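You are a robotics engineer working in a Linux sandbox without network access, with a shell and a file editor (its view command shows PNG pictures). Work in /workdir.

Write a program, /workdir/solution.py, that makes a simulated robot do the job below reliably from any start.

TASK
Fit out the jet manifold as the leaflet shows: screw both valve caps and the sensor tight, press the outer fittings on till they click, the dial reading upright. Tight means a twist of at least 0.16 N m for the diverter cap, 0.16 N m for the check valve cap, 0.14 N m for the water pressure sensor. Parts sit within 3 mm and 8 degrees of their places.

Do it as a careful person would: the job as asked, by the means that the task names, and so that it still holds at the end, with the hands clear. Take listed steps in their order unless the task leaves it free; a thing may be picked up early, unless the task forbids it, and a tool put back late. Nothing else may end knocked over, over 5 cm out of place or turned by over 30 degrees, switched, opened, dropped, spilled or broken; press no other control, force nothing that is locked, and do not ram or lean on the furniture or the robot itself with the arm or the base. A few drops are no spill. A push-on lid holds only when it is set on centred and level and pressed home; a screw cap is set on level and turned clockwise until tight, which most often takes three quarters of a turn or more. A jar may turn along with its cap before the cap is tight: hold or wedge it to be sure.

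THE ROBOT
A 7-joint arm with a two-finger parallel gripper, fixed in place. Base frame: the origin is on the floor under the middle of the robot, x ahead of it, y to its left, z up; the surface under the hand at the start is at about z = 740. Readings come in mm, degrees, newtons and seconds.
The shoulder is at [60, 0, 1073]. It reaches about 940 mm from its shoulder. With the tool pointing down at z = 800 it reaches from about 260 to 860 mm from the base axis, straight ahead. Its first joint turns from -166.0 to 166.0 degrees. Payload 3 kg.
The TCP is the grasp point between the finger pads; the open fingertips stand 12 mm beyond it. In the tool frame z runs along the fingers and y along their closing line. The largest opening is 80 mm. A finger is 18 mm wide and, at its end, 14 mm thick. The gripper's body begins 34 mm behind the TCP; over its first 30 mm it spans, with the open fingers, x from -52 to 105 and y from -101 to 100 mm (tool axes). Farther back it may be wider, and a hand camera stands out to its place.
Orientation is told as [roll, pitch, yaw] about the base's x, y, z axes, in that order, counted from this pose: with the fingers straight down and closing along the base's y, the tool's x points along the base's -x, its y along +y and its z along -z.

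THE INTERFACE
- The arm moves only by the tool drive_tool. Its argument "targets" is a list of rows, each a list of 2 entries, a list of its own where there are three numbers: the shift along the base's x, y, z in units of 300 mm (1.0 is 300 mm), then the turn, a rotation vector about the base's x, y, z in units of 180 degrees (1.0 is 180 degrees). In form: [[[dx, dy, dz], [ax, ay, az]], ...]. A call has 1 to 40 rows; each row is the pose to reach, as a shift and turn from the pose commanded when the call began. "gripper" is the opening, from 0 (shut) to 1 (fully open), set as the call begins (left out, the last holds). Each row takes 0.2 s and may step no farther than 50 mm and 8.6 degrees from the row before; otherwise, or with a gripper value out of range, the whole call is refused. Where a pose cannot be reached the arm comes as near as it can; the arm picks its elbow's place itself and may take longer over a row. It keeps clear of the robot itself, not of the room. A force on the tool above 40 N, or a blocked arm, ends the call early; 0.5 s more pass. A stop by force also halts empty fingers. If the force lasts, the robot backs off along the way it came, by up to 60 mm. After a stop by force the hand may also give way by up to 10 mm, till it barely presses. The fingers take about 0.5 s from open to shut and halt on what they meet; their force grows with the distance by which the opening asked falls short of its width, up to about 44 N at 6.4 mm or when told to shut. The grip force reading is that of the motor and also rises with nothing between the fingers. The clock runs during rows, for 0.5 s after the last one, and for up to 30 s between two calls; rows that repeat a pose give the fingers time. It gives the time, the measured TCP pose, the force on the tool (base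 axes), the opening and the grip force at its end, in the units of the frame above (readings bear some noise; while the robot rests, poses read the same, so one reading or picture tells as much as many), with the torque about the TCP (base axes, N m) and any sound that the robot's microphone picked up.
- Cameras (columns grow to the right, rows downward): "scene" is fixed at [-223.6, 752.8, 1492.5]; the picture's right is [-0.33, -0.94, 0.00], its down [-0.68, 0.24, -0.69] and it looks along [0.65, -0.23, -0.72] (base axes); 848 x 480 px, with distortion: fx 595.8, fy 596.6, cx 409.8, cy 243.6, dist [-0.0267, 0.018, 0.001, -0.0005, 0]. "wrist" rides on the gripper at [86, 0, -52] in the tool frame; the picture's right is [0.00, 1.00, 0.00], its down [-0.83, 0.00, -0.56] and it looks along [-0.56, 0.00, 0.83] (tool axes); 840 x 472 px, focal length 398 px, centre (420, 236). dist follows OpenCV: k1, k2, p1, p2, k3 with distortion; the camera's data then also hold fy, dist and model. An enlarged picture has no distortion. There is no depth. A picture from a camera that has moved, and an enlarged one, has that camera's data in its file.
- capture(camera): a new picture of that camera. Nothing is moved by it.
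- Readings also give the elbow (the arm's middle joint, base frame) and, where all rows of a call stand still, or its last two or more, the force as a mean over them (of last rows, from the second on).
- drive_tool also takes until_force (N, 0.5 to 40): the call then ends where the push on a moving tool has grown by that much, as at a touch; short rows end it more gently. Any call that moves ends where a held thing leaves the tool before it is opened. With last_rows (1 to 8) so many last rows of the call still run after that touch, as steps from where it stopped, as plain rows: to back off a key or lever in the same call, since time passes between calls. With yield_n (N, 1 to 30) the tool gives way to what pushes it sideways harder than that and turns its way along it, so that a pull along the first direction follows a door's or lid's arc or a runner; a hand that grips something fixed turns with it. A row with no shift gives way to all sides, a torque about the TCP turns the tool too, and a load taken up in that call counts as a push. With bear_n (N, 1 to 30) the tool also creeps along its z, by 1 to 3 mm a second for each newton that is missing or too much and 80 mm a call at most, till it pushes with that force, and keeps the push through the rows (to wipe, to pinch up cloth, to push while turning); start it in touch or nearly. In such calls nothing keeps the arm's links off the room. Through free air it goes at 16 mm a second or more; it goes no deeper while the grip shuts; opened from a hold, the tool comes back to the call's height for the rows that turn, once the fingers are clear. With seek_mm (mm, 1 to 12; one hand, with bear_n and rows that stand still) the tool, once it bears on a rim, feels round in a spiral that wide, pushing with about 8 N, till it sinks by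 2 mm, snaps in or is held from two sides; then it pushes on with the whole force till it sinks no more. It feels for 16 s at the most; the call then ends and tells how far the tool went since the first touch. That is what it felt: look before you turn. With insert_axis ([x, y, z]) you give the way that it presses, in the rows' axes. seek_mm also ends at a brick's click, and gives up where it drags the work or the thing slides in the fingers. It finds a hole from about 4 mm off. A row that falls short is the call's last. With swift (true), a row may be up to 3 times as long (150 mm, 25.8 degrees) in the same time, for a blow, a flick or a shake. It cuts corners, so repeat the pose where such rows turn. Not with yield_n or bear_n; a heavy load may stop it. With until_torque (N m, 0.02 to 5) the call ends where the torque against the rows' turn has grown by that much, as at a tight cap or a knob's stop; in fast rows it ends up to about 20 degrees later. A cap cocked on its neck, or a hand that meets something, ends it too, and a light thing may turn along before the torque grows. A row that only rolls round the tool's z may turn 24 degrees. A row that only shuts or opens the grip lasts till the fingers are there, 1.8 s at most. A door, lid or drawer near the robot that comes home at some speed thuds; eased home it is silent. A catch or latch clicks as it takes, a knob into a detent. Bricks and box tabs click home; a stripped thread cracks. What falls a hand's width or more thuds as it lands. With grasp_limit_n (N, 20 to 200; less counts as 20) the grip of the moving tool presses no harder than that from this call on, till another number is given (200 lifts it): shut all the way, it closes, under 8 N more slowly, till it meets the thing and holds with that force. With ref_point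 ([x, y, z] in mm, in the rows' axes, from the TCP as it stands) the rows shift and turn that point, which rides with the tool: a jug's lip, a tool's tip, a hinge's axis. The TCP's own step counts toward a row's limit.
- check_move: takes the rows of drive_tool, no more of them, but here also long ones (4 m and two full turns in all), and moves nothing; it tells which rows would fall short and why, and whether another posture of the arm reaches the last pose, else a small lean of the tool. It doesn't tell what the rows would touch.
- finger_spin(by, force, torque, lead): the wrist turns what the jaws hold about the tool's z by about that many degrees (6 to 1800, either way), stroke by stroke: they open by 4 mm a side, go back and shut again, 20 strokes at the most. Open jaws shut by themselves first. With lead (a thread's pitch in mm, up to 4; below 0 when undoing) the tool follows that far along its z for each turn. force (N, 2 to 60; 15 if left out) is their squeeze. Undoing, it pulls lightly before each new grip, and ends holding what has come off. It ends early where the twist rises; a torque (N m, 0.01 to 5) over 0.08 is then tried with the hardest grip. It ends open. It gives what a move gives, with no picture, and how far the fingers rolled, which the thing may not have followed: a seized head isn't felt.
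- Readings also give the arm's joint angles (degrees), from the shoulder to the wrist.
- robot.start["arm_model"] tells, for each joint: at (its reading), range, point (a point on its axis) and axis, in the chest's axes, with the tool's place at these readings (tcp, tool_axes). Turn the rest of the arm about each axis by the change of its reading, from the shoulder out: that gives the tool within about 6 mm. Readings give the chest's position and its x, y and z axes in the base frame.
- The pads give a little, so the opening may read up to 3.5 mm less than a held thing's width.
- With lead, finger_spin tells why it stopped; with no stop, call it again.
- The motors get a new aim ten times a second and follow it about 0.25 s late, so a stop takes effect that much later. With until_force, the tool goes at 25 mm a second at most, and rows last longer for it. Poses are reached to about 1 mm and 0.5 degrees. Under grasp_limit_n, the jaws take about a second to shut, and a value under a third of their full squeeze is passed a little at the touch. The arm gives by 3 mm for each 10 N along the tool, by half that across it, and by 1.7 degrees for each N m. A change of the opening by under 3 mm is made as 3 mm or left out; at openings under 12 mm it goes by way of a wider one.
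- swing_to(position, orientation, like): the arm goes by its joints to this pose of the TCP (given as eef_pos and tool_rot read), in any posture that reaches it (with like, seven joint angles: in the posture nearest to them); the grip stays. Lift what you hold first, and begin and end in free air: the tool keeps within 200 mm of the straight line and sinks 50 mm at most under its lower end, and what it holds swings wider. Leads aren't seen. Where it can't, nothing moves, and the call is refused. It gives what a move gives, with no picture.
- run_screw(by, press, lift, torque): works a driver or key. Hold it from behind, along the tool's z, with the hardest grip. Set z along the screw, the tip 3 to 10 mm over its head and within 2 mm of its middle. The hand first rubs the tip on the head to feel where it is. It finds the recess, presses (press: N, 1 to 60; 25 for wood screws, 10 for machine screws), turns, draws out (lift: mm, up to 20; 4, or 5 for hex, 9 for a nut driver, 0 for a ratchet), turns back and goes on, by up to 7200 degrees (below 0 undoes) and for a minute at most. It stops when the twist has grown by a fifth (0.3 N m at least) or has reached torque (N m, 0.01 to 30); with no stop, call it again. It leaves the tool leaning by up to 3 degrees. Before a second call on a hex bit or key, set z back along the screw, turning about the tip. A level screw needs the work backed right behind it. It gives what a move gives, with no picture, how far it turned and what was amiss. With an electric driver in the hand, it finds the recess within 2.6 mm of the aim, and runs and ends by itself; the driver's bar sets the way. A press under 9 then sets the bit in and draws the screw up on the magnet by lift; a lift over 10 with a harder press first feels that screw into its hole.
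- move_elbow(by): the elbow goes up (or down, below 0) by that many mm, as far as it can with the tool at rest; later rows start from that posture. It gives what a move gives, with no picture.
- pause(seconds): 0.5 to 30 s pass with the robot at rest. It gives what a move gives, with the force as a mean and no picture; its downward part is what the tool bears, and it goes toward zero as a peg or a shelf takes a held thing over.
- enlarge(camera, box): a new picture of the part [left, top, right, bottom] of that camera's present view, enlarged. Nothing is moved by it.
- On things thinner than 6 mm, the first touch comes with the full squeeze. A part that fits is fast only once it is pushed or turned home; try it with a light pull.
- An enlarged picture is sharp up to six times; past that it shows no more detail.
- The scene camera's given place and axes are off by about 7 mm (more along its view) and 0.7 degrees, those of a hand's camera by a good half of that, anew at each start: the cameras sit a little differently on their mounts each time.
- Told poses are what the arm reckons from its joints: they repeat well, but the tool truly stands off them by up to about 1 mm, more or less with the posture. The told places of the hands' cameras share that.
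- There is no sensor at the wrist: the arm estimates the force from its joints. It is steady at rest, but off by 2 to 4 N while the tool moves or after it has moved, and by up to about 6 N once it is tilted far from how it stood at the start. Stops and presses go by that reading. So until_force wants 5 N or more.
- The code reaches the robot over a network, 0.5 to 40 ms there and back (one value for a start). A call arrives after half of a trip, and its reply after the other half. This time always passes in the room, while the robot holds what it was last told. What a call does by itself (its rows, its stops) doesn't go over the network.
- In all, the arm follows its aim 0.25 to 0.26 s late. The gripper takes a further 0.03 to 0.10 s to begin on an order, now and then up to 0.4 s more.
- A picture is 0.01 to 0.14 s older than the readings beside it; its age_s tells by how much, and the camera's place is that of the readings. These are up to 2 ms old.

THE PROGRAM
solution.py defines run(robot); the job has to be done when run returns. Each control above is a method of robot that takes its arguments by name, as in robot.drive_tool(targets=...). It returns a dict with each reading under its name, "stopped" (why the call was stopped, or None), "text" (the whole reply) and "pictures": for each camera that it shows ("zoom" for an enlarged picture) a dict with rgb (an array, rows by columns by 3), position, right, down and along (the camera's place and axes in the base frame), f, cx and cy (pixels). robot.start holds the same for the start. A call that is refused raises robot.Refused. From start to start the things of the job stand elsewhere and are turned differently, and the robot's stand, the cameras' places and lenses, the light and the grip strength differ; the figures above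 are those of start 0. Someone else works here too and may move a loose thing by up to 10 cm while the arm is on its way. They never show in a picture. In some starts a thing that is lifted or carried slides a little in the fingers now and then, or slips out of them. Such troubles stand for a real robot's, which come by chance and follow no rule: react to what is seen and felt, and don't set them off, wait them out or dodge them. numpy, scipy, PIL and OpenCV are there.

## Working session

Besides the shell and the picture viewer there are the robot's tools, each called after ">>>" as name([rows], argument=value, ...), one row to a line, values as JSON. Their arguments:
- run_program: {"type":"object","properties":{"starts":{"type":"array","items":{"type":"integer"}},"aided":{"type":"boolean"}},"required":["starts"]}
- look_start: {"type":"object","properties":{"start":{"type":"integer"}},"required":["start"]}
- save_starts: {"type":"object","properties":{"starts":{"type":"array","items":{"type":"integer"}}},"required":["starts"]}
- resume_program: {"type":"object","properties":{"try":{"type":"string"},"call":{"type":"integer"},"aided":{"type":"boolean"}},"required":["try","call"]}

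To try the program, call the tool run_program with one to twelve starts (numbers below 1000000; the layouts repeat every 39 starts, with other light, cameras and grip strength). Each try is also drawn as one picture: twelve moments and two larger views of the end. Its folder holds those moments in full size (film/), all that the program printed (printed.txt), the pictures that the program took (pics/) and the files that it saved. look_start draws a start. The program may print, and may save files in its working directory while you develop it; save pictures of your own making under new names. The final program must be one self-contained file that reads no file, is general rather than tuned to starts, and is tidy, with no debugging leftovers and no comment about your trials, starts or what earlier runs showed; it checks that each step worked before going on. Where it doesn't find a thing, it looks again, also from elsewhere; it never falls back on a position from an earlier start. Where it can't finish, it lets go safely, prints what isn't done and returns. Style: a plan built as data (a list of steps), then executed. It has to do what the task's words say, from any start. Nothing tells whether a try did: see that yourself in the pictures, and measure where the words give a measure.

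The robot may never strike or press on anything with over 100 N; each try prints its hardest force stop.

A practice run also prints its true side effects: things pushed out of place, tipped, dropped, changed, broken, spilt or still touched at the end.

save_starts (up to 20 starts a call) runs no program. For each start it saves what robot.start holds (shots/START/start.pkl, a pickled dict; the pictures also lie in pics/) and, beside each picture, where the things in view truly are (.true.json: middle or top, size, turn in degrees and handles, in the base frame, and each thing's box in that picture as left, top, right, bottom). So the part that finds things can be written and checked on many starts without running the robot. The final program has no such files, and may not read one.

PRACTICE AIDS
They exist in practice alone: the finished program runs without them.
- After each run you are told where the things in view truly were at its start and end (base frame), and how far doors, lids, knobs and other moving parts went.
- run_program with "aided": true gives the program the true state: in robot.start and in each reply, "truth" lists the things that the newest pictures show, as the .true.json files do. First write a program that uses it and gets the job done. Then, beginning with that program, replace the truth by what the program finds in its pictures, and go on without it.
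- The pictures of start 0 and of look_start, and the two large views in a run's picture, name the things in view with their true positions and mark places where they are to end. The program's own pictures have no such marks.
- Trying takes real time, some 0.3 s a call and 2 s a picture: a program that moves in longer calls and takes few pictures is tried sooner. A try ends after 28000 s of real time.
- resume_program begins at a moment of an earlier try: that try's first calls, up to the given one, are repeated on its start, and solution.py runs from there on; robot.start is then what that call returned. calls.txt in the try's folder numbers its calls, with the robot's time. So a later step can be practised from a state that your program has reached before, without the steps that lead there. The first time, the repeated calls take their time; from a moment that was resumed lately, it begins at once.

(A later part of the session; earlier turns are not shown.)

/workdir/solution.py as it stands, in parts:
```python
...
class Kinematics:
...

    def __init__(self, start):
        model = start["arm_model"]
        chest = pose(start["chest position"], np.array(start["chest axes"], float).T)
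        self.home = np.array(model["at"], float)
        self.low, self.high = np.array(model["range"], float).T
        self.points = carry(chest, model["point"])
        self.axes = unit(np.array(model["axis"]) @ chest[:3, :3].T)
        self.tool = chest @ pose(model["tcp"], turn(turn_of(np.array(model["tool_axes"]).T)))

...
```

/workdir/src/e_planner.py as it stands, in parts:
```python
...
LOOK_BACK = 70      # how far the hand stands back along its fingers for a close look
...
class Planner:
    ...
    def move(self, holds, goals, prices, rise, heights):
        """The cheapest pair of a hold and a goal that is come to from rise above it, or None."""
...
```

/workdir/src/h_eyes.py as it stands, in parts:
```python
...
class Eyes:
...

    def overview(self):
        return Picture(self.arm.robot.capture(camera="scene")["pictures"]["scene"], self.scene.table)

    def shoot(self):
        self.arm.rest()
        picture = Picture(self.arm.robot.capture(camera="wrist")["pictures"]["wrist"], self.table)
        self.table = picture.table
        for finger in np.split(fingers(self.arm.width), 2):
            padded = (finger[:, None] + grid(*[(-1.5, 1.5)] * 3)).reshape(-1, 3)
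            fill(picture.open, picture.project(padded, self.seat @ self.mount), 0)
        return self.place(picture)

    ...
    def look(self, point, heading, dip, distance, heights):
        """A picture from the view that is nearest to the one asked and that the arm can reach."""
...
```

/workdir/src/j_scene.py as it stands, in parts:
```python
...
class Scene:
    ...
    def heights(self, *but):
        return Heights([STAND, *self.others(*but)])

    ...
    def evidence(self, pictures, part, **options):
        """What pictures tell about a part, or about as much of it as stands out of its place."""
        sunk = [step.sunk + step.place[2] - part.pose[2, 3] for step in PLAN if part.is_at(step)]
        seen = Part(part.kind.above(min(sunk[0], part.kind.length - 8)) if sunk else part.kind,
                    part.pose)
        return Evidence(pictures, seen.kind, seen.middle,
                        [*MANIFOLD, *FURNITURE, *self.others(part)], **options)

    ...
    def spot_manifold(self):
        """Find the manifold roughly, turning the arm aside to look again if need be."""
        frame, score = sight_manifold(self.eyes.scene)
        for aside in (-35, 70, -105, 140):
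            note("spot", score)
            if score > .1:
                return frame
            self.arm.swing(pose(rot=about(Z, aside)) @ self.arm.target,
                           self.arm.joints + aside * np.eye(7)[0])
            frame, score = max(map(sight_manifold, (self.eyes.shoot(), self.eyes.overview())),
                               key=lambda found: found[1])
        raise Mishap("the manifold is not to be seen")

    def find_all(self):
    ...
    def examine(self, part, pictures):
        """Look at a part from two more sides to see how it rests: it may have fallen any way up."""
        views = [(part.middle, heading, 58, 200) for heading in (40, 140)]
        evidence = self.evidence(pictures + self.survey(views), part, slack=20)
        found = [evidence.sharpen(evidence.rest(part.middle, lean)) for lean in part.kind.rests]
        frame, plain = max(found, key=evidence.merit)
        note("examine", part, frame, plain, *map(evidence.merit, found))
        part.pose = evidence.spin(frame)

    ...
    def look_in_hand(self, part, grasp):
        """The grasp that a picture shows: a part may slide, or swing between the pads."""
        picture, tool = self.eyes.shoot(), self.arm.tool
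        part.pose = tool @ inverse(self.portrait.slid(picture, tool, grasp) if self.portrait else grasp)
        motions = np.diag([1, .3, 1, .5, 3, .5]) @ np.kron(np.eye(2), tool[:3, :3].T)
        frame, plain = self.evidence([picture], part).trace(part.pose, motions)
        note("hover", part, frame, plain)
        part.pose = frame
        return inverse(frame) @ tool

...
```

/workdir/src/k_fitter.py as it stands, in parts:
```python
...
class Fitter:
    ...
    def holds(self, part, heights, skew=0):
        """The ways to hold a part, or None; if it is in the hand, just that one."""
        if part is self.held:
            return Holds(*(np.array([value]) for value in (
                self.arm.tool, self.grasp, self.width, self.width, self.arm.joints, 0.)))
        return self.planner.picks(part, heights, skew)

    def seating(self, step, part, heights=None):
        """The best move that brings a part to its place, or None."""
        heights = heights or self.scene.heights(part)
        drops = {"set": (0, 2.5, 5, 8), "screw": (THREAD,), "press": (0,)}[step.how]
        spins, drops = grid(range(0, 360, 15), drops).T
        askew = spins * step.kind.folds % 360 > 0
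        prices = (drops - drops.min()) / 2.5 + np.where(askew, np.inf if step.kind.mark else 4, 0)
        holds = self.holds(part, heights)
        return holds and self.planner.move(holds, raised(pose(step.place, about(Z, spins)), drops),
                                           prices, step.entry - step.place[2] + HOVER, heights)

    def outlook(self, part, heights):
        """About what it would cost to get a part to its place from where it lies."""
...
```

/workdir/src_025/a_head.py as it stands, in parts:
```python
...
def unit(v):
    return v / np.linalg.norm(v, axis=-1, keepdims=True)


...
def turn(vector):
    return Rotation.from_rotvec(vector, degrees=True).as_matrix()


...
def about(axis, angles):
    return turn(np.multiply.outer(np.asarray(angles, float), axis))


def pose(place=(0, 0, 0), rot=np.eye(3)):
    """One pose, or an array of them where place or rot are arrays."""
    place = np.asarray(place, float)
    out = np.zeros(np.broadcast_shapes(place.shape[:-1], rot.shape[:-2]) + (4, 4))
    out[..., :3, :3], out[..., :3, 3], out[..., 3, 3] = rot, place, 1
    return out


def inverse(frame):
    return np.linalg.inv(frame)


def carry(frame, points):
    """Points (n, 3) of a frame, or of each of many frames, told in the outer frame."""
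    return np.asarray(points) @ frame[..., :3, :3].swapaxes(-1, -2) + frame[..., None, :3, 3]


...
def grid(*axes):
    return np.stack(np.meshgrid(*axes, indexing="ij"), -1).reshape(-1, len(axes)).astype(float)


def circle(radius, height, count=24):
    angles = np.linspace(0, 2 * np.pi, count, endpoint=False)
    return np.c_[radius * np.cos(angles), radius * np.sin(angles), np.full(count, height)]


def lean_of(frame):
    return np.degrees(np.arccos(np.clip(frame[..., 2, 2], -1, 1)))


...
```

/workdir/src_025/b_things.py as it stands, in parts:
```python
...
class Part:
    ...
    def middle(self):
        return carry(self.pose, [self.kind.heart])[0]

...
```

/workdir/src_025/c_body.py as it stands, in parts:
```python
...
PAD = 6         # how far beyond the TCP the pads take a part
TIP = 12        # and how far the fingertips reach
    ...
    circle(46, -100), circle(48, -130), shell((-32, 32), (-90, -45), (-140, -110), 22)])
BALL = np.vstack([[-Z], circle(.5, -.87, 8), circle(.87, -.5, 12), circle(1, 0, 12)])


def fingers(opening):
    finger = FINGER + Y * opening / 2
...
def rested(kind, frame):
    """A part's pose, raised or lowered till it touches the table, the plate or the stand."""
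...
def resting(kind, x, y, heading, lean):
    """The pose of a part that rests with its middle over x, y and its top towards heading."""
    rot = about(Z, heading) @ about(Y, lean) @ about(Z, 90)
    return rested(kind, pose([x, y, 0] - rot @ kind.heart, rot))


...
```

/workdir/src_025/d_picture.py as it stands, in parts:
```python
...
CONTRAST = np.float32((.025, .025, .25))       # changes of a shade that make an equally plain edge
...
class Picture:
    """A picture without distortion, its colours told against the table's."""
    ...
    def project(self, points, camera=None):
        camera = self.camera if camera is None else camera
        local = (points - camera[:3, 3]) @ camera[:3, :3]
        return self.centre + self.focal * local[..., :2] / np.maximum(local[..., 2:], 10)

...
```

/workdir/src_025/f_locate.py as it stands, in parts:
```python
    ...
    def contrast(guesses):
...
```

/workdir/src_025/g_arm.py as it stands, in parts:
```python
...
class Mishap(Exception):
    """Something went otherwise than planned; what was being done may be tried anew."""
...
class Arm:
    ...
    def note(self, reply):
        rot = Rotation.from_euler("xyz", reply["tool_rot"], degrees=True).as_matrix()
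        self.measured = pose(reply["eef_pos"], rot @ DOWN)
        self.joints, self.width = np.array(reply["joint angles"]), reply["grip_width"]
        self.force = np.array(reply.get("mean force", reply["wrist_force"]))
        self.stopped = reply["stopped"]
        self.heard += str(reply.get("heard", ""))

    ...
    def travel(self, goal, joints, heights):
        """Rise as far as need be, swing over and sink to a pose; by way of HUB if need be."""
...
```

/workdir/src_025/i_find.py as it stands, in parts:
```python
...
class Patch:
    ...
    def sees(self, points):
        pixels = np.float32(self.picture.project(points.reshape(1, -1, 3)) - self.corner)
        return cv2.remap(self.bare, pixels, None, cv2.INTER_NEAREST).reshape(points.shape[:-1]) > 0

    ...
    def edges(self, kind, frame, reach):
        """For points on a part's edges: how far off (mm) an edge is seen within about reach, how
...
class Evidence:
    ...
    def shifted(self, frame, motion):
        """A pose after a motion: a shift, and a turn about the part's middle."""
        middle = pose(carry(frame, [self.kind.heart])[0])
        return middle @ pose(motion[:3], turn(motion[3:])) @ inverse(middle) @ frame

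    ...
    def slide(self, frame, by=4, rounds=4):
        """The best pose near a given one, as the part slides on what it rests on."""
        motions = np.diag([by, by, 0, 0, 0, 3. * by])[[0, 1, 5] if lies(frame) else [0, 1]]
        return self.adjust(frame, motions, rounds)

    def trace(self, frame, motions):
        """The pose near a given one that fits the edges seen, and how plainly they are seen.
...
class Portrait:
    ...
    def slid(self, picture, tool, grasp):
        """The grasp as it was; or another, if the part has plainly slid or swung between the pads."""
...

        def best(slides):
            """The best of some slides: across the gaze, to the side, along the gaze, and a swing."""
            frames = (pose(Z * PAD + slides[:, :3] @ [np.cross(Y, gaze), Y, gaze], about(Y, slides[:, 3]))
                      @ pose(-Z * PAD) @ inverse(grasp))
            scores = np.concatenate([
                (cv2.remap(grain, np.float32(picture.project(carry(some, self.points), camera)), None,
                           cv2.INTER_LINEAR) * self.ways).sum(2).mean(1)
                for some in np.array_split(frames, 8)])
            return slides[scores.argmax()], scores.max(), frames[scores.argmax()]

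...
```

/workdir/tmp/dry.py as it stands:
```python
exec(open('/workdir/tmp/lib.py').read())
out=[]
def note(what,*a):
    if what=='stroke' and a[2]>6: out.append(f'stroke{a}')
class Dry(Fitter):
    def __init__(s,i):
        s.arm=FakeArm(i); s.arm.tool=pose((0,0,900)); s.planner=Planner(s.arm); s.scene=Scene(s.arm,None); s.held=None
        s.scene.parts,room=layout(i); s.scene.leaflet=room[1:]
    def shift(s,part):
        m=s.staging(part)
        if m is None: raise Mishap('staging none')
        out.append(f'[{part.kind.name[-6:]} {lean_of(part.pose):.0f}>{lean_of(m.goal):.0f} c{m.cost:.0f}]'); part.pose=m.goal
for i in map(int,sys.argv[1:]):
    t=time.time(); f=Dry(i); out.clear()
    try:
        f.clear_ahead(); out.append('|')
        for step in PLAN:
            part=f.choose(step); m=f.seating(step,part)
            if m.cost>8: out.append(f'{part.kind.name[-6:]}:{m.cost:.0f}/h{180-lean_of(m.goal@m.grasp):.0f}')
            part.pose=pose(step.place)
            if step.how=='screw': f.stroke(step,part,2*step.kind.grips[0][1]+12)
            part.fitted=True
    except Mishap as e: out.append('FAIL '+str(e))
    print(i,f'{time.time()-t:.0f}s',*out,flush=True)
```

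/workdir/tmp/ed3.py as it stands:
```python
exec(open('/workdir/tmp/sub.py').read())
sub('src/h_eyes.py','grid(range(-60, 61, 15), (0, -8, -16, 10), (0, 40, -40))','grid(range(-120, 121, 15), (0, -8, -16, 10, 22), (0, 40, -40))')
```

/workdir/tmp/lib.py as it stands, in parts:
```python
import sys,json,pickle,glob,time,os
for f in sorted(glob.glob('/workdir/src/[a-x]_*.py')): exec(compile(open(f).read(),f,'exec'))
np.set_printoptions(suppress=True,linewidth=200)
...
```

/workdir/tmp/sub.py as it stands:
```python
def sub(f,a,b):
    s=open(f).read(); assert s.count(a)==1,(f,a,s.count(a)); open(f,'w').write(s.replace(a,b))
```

```bash
cd /workdir && grep -l crack runs/02*/log.txt; cat > tmp/final.py <<'E'
"""Build the final solution.py from src (without note lines) and lint it."""
import ast,glob,re,sys,collections
text='\n\n'.join(open(f).read().strip('\n')+'\n' for f in sorted(glob.glob('/workdir/src/[a-x]_*.py')))
text=''.join(l for l in text.splitlines(True) if not re.match(r'\s*note\(',l))
text=re.sub(r'\n{4,}','\n\n\n',text)
out=sys.argv[1] if len(sys.argv)>1 else '/workdir/solution.py'
open(out,'w').write(text); tree=ast.parse(text)
for k,l in enumerate(text.split('\n'),1):
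    if len(l)>100 or l!=l.rstrip(): print('long',k,len(l),l.strip())
loads=collections.Counter(n.id for n in ast.walk(tree) if isinstance(n,ast.Name) and isinstance(n.ctx,ast.Load))
attrs=collections.Counter(n.attr for n in ast.walk(tree) if isinstance(n,ast.Attribute) and isinstance(n.ctx,ast.Load))
for n in ast.walk(tree):
    if isinstance(n,(ast.Import,ast.ImportFrom)):
        for a in n.names:
            if not loads[a.asname or a.name]: print('unused import',a.name)
    if isinstance(n,(ast.FunctionDef,ast.ClassDef)) and not loads[n.name] and not attrs[n.name] and n.name not in('run','__init__'): print('unused',n.name)
    if isinstance(n,ast.Attribute) and isinstance(n.ctx,ast.Store) and not attrs[n.attr]: print('unused attr',n.attr)
    if isinstance(n,ast.FunctionDef):
        used={m.id for m in ast.walk(n) if isinstance(m,ast.Name) and isinstance(m.ctx,ast.Load)}
        for name in {m.id for m in ast.walk(n) if isinstance(m,ast.Name) and isinstance(m.ctx,ast.Store)}|{a.arg for a in n.args.args}:
            if name not in used and name not in('_','self'): print('unused local',n.name,name)
for n in tree.body:
    if isinstance(n,ast.Assign):
        for m in ast.walk(n.targets[0]):
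            if isinstance(m,ast.Name) and not loads[m.id]: print('unused global',m.id)
print(text.count('\n'),'lines')
E
python3 tmp/final.py tmp/final_out.py
```

```text
long 371 103 balls += [(wrist - axes[:, 4] * back + axes[:, 5] * aside, radius) for back, aside, radius in (
long 510 103 stripes = sum(cv2.morphologyEx(light, way, disc) for way in (cv2.MORPH_TOPHAT, cv2.MORPH_BLACKHAT))
long 516 101 near, weight = (cv2.GaussianBlur(layer, (0, 0), 6) for layer in (light[::8, ::8] * green, green))
long 525 101 self.told = pose(data["position"], np.stack([data["right"], data["down"], data["along"]], 1))
long 569 101 x, y = (cv2.Sobel(self.shades[..., :3] / CONTRAST, -1, *way) / 8 for way in ((1, 0), (0, 1)))
long 627 101 height = np.where(endwise, part.kind.length / 2, ((Z * PAD - foot) * axis).sum(1, keepdims=True))
long 629 103 rots = turn(np.degrees(swing / np.sinc(np.arcsin(np.linalg.norm(swing, axis=1)) / np.pi)[:, None]))
long 634 103 """How wide pads, grown by edge, must open round these points; 100 where the palm is in the way."""
long 636 106 return 2 * np.where((z < -31) & (x > -55), 50, abs(y) * (abs(x) < 9 + edge) * (z < TIP + edge)).max(1)
long 727 103 hold, goal = np.nonzero((holds.grasp[:, :3, 2] @ goals[:, 2, :3].T < -.37) & (prices < np.inf))
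long 873 102 near = guesses[contrast(guesses).argmax()] + grid(range(-6, 7), range(-5, 6), (-1, -.5, 0, .5, 1))
long 954 101 """Feel round for a hole under the held part and sink into it; else go back to the middle."""
long 1058 101 return Picture(self.arm.robot.capture(camera="scene")["pictures"]["scene"], self.scene.table)
long 1122 101 self.scale = picture.focal / max((place - picture.camera[:3, 3]) @ picture.camera[:3, 2], 50)
long 1124 102 self.corner, end = (np.int32(np.clip(p, 0, picture.size)) for p in (span.min(0), span.max(0)))
long 1192 104 return np.c_[offs[plain.argmax(1)], plain.max(1), pull, np.cross(arms, pull)][self.sees(points)]
long 1251 101 frames = [resting(self.kind, *(place + about(Z, heading) @ X * shift)[:2], heading, lean)
long 1275 101 flipped = self.slide(rested(self.kind, self.shifted(frame, np.r_[0, 0, 0, 0, 0, 180])), 3, 3)
long 1311 103 rays = unit(np.c_[(np.c_[columns, rows] - picture.centre) / picture.focal, np.ones(len(rows))])
long 1323 102 """The grasp as it was; or another, if the part has plainly slid or swung between the pads."""
long 1330 101 """The best of some slides: across the gaze, to the side, along the gaze, and a swing."""
long 1331 106 frames = (pose(Z * PAD + slides[:, :3] @ [np.cross(Y, gaze), Y, gaze], about(Y, slides[:, 3]))
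long 1334 102 (cv2.remap(grain, np.float32(picture.project(carry(some, self.points), camera)), None,
long 1515 104 part.pose = tool @ inverse(self.portrait.slid(picture, tool, grasp) if self.portrait else grasp)
long 1524 105 picture = self.eyes.look(middle, (90 if middle[1] < 1 else 180) + aside, 50, 170, self.heights())
long 1582 104 return 15 + np.degrees(np.arccos(-holds.grasp[:, 2, 2].min().clip(-1))) / 5 if holds else np.inf
long 1607 102 price = self.outlook(Part(kind, resting(kind, *spot, heading, rest)), heights)
long 1611 101 if move := self.planner.move(holds, np.concatenate(goals), np.repeat(prices, len(spins)),
long 1652 101 self.arm.travel(move.pick @ pose(-Z * LOOK_BACK), move.pick_joints, self.scene.heights())
long 1667 101 """Shut the fingers on a part, feel that it is about as wide as it should be, and lift it."""
unused local examine plain
unused local look_in_hand plain
1913 lines
```

```bash
cd /workdir && cat > tmp/ed4.py <<'E'
exec(open('/workdir/tmp/sub.py').read())
c,d,e,f,g,h,i,j,k=['src/'+n+'.py' for n in 'c_body d_picture e_planner f_locate g_arm h_eyes i_find j_scene k_fitter'.split()]
sub(c,'''        balls += [(wrist - axes[:, 4] * back + axes[:, 5] * aside, radius) for back, aside, radius in (
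            (0, 0, 68), (0, 85, 56), (70, 80, 48), (140, 55, 50), (215, 10, 65))]''',
'''        balls += [(wrist - axes[:, 4] * back + axes[:, 5] * aside, radius)
                  for back, aside, radius in FOREARM]''')
sub(c,'''circle(1, 0, 12)])
''','''circle(1, 0, 12)])
# Balls that make up the forearm: how far back from the wrist, how far aside, the radius.
FOREARM = ((0, 0, 68), (0, 85, 56), (70, 80, 48), (140, 55, 50), (215, 10, 65))
''')
sub(d,'''    stripes = sum(cv2.morphologyEx(light, way, disc) for way in (cv2.MORPH_TOPHAT, cv2.MORPH_BLACKHAT))''',
'''    stripes = sum(cv2.morphologyEx(light, way, disc)
                  for way in (cv2.MORPH_TOPHAT, cv2.MORPH_BLACKHAT))''')
sub(d,'''    near, weight = (cv2.GaussianBlur(layer, (0, 0), 6) for layer in (light[::8, ::8] * green, green))''',
'''    near, weight = (cv2.GaussianBlur(layer * green, (0, 0), 6) for layer in (light[::8, ::8], 1))''')
sub(d,'''        self.told = pose(data["position"], np.stack([data["right"], data["down"], data["along"]], 1))''',
'''        self.told = pose(data["position"], np.c_[data["right"], data["down"], data["along"]])''')
sub(d,'''        x, y = (cv2.Sobel(self.shades[..., :3] / CONTRAST, -1, *way) / 8 for way in ((1, 0), (0, 1)))''',
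'''        scaled = self.shades[..., :3] / CONTRAST / 8
        x, y = cv2.Sobel(scaled, -1, 1, 0), cv2.Sobel(scaled, -1, 0, 1)''')
sub(e,'''    height = np.where(endwise, part.kind.length / 2, ((Z * PAD - foot) * axis).sum(1, keepdims=True))
    swing = np.cross(axis, lined)
    rots = turn(np.degrees(swing / np.sinc(np.arcsin(np.linalg.norm(swing, axis=1)) / np.pi)[:, None]))
''','''    height = np.where(endwise, part.kind.length / 2, ((Z * PAD - foot) * axis).sum(1)[:, None])
    swing = np.cross(axis, lined)
    angles = np.arcsin(np.linalg.norm(swing, axis=1, keepdims=True))
    rots = turn(np.degrees(swing / np.sinc(angles / np.pi)))
''')
sub(e,'''    """How wide pads, grown by edge, must open round these points; 100 where the palm is in the way."""''',
'''    """How wide pads, grown by edge, must open round these points; 100 if they meet the palm."""''')
sub(e,'''    return 2 * np.where((z < -31) & (x > -55), 50, abs(y) * (abs(x) < 9 + edge) * (z < TIP + edge)).max(1)''',
'''    between = (abs(x) < 9 + edge) & (z < TIP + edge)
    return 2 * np.where((z < -31) & (x > -55), 50, abs(y) * between).max(1)''')
sub(e,'''        hold, goal = np.nonzero((holds.grasp[:, :3, 2] @ goals[:, 2, :3].T < -.37) & (prices < np.inf))''',
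'''        downward = holds.grasp[:, :3, 2] @ goals[:, 2, :3].T < -.37
        hold, goal = np.nonzero(downward & (prices < np.inf))''')
sub(f,'''    near = guesses[contrast(guesses).argmax()] + grid(range(-6, 7), range(-5, 6), (-1, -.5, 0, .5, 1))''',
'''    rough = guesses[contrast(guesses).argmax()]
    near = rough + grid(range(-6, 7), range(-5, 6), (-1, -.5, 0, .5, 1))''')
sub(g,'''        """Feel round for a hole under the held part and sink into it; else go back to the middle."""''',
'''        """Feel round for a hole under the held part and sink into it; else go back."""''')
sub(h,'''        return Picture(self.arm.robot.capture(camera="scene")["pictures"]["scene"], self.scene.table)''',
'''        return self.capture("scene", self.scene.table)''')
sub(h,'''    def overview(self):''','''    def capture(self, camera, table):
        return Picture(self.arm.robot.capture(camera=camera)["pictures"][camera], table)

    def overview(self):''')
sub(h,'''        picture = Picture(self.arm.robot.capture(camera="wrist")["pictures"]["wrist"], self.table)''',
'''        picture = self.capture("wrist", self.table)''')
sub(i,'''        self.scale = picture.focal / max((place - picture.camera[:3, 3]) @ picture.camera[:3, 2], 50)
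''','''        depth = (place - picture.camera[:3, 3]) @ picture.camera[:3, 2]
        self.scale = picture.focal / max(depth, 50)
''')
sub(i,'''        self.corner, end = (np.int32(np.clip(p, 0, picture.size)) for p in (span.min(0), span.max(0)))''',
'''        self.corner, end = np.int32(np.clip([span.min(0), span.max(0)], 0, picture.size))''')
sub(i,'''        return np.c_[offs[plain.argmax(1)], plain.max(1), pull, np.cross(arms, pull)][self.sees(points)]''',
'''        edges = np.c_[offs[plain.argmax(1)], plain.max(1), pull, np.cross(arms, pull)]
        return edges[self.sees(points)]''')
sub(i,'''            frames = [resting(self.kind, *(place + about(Z, heading) @ X * shift)[:2], heading, lean)
                      for heading, shift in ways]''','''            frames = [resting(self.kind, *(place + about(Z, way) @ X * shift)[:2], way, lean)
                      for way, shift in ways]''')
sub(i,'''        flipped = self.slide(rested(self.kind, self.shifted(frame, np.r_[0, 0, 0, 0, 0, 180])), 3, 3)''',
'''        flipped = self.slide(rested(self.kind, self.shifted(frame, np.r_[0, 0, 0, Z * 180])), 3, 3)''')
sub(i,'''        rays = unit(np.c_[(np.c_[columns, rows] - picture.centre) / picture.focal, np.ones(len(rows))])''',
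'''        rays = unit(np.c_[np.c_[columns, rows] - picture.centre, np.full(len(rows), picture.focal)])''')
sub(i,'''        """The grasp as it was; or another, if the part has plainly slid or swung between the pads."""''',
'''        """The grasp as it was; or another, if the part has plainly slid or swung in it."""''')
sub(i,'''            """The best of some slides: across the gaze, to the side, along the gaze, and a swing."""
            frames = (pose(Z * PAD + slides[:, :3] @ [np.cross(Y, gaze), Y, gaze], about(Y, slides[:, 3]))
                      @ pose(-Z * PAD) @ inverse(grasp))
            scores = np.concatenate([
                (cv2.remap(grain, np.float32(picture.project(carry(some, self.points), camera)), None,
                           cv2.INTER_LINEAR) * self.ways).sum(2).mean(1)
                for some in np.array_split(frames, 8)])
''','''            """The best of some slides: across the gaze, to the side, along it, and a swing."""
            places = Z * PAD + slides[:, :3] @ [np.cross(Y, gaze), Y, gaze]
            frames = pose(places, about(Y, slides[:, 3])) @ pose(-Z * PAD) @ inverse(grasp)
            scores = np.concatenate([match(some) for some in np.array_split(frames, 8)])
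''')
sub(i,'''        def best(slides):''','''        def match(frames):
            pixels = np.float32(picture.project(carry(frames, self.points), camera))
            return (cv2.remap(grain, pixels, None, cv2.INTER_LINEAR) * self.ways).sum(2).mean(1)

        def best(slides):''')
sub(j,'''        part.pose = tool @ inverse(self.portrait.slid(picture, tool, grasp) if self.portrait else grasp)
''','''        if self.portrait:
            grasp = self.portrait.slid(picture, tool, grasp)
        part.pose = tool @ inverse(grasp)
''')
sub(j,'''        frame, plain = self.evidence([picture], part).trace(part.pose, motions)
        note("hover", part, frame, plain)''','''        frame, _ = self.evidence([picture], part).trace(part.pose, motions)
        note("hover", part, frame, _)''')
sub(j,'''        frame, plain = max(found, key=evidence.merit)
        note("examine", part, frame, plain,''','''        frame, _ = max(found, key=evidence.merit)
        note("examine", part, frame, _,''')
sub(j,'''        picture = self.eyes.look(middle, (90 if middle[1] < 1 else 180) + aside, 50, 170, self.heights())''',
'''        heading = (90 if middle[1] < 1 else 180) + aside
        picture = self.eyes.look(middle, heading, 50, 170, self.heights())''')
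sub(j,'''            if score > .1:
                return frame
            self.arm.swing(''','''            if score > .1:
                break
            self.arm.swing(''')
sub(j,'''        raise Mishap("the manifold is not to be seen")
''','''        if score <= .1:
            raise Mishap("the manifold is not to be seen")
        return frame
''')
sub(k,'''        holds = self.holds(part, heights)
        return 15 + np.degrees(np.arccos(-holds.grasp[:, 2, 2].min().clip(-1))) / 5 if holds else np.inf''',
'''        if holds := self.holds(part, heights):
            return 15 + (180 - lean_of(holds.grasp).max()) / 5
        return np.inf''')
sub(k,'''                        price = self.outlook(Part(kind, resting(kind, *spot, heading, rest)), heights)''',
'''                        left = Part(kind, resting(kind, *spot, heading, rest))
                        price = self.outlook(left, heights)''')
sub(k,'''            if move := self.planner.move(holds, np.concatenate(goals), np.repeat(prices, len(spins)),
                                         30, heights):''','''            goals, prices = np.concatenate(goals), np.repeat(prices, len(spins))
            if move := self.planner.move(holds, goals, prices, 30, heights):''')
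sub(k,'''            self.arm.travel(move.pick @ pose(-Z * LOOK_BACK), move.pick_joints, self.scene.heights())''',
'''            lookout = move.pick @ pose(-Z * LOOK_BACK)
            self.arm.travel(lookout, move.pick_joints, self.scene.heights())''')
sub(k,'''        """Shut the fingers on a part, feel that it is about as wide as it should be, and lift it."""''',
'''        """Shut the fingers on a part, feel that it is as wide as it should be, and lift it."""''')
E
python3 tmp/ed4.py && python3 tmp/final.py tmp/final_out.py && sed -n 1,25p tmp/reg.py | cut -c1-200
```

```text
1935 lines
# finder regression on the first surveys of earlier runs
exec(open('/workdir/tmp/lib.py').read())
def pics_of(run,a,b):
    E=list(events(run)); e=dict(E[0]); P=[]
    for k in range(a,b): e['pic']=k; e['width']=80; P.append(evpic(e))
    return P,e
def leaf_of(run):
    import re
    l=[x for x in open(f'/workdir/runs/{run}/log.txt') if 'leaflet' in x][0]; return leaflet(*map(float,re.search(r'\[(.*)\]',l).group(1).split()))
if __name__=='__main__':
  for d in sys.argv[1:]:
    for run in sorted(map(os.path.basename,glob.glob('/workdir/runs/'+d))):
        if not os.path.exists(f'/workdir/runs/{run}/events.pkl'): continue
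        i=int(run.split('start')[1]); P,e=pics_of(run,1,12); t=time.time()
        parts=find_parts(P,[s.kind for s in PLAN],[*MANIFOLD,*FURNITURE,*leaf_of(run)]); T=truth(i%39); out=[]
        for p in parts:
            c=carry(p.pose,[Z*p.kind.length/2])[0]; L=[(np.linalg.norm(carry(inverse(e['frame']),[x['centre']])[0]-c),x['tilt']) for x in T if x['name']==p.kind.name]
            if L and (min(L)[0]>3 or abs(min(L)[1]-lean_of(p.pose))>10): out.append(f'{p.kind.name} off {min(L)[0]:.0f} tilt {min(L)[1]}/{lean_of(p.pose):.0f}')
        print(run,len(parts),f'{time.time()-t:.0f}s',*out,flush=True)
```

```bash
cd /workdir && ls && wc -l src/*.py && cat tmp/final.py && cat tmp/mk.sh
```

```text
dev
pics
runs
shots
solution.py
src
src_021
src_023
src_025
start0
tmp
   97 src/a_head.py
  195 src/b_things.py
  160 src/c_body.py
  128 src/d_picture.py
  169 src/e_planner.py
  130 src/f_locate.py
  150 src/g_arm.py
   61 src/h_eyes.py
  314 src/i_find.py
  149 src/j_scene.py
  393 src/k_fitter.py
 1946 total
"""Build the final solution.py from src (without note lines) and lint it."""
import ast,glob,re,sys,collections
text='\n\n'.join(open(f).read().strip('\n')+'\n' for f in sorted(glob.glob('/workdir/src/[a-x]_*.py')))
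text=''.join(l for l in text.splitlines(True) if not re.match(r'\s*note\(',l))
text=re.sub(r'\n{4,}','\n\n\n',text)
out=sys.argv[1] if len(sys.argv)>1 else '/workdir/solution.py'
open(out,'w').write(text); tree=ast.parse(text)
for k,l in enumerate(text.split('\n'),1):
    if len(l)>100 or l!=l.rstrip(): print('long',k,len(l),l.strip())
loads=collections.Counter(n.id for n in ast.walk(tree) if isinstance(n,ast.Name) and isinstance(n.ctx,ast.Load))
attrs=collections.Counter(n.attr for n in ast.walk(tree) if isinstance(n,ast.Attribute) and isinstance(n.ctx,ast.Load))
for n in ast.walk(tree):
    if isinstance(n,(ast.Import,ast.ImportFrom)):
        for a in n.names:
            if not loads[a.asname or a.name]: print('unused import',a.name)
    if isinstance(n,(ast.FunctionDef,ast.ClassDef)) and not loads[n.name] and not attrs[n.name] and n.name not in('run','__init__'): print('unused',n.name)
    if isinstance(n,ast.Attribute) and isinstance(n.ctx,ast.Store) and not attrs[n.attr]: print('unused attr',n.attr)
    if isinstance(n,ast.FunctionDef):
        used={m.id for m in ast.walk(n) if isinstance(m,ast.Name) and isinstance(m.ctx,ast.Load)}
        for name in {m.id for m in ast.walk(n) if isinstance(m,ast.Name) and isinstance(m.ctx,ast.Store)}|{a.arg for a in n.args.args}:
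            if name not in used and name not in('_','self'): print('unused local',n.name,name)
for n in tree.body:
    if isinstance(n,ast.Assign):
        for m in ast.walk(n.targets[0]):
            if isinstance(m,ast.Name) and not loads[m.id]: print('unused global',m.id)
print(text.count('\n'),'lines')
#!/bin/bash
cd /workdir; for f in src/[a-x]_*.py "$@"; do cat $f; echo; echo; done > solution.py; python3 -c "import ast;ast.parse(open('solution.py').read())"
```

```bash
cd /workdir && (time timeout 560 python3 tmp/reg.py '026_start6*') 2>&1 | tail -30
```

```text
026_start61 14 16s
026_start63 14 15s
026_start64 14 18s

real	0m53.432s
user	0m52.576s
sys	0m0.423s
```

```bash
cd /workdir && (time timeout 560 python3 tmp/dry.py 35 5) 2>&1 | tail -40 | cut -c1-200
```

```text
35 96s [r gate 0>0 c2] [spring 0>0 c5] [e barb 97>96 c17] [topper 90>90 c14] | [e barb 96>96 c6] [e barb 96>96 c11] [ gauge 0>0 c2] [sensor 90>90 c5]
5 56s [sensor 90>90 c6] | [e barb 96>96 c6] [topper 90>90 c7] [e barb 96>96 c6]

real	2m32.511s
user	2m30.713s
sys	0m0.924s
```

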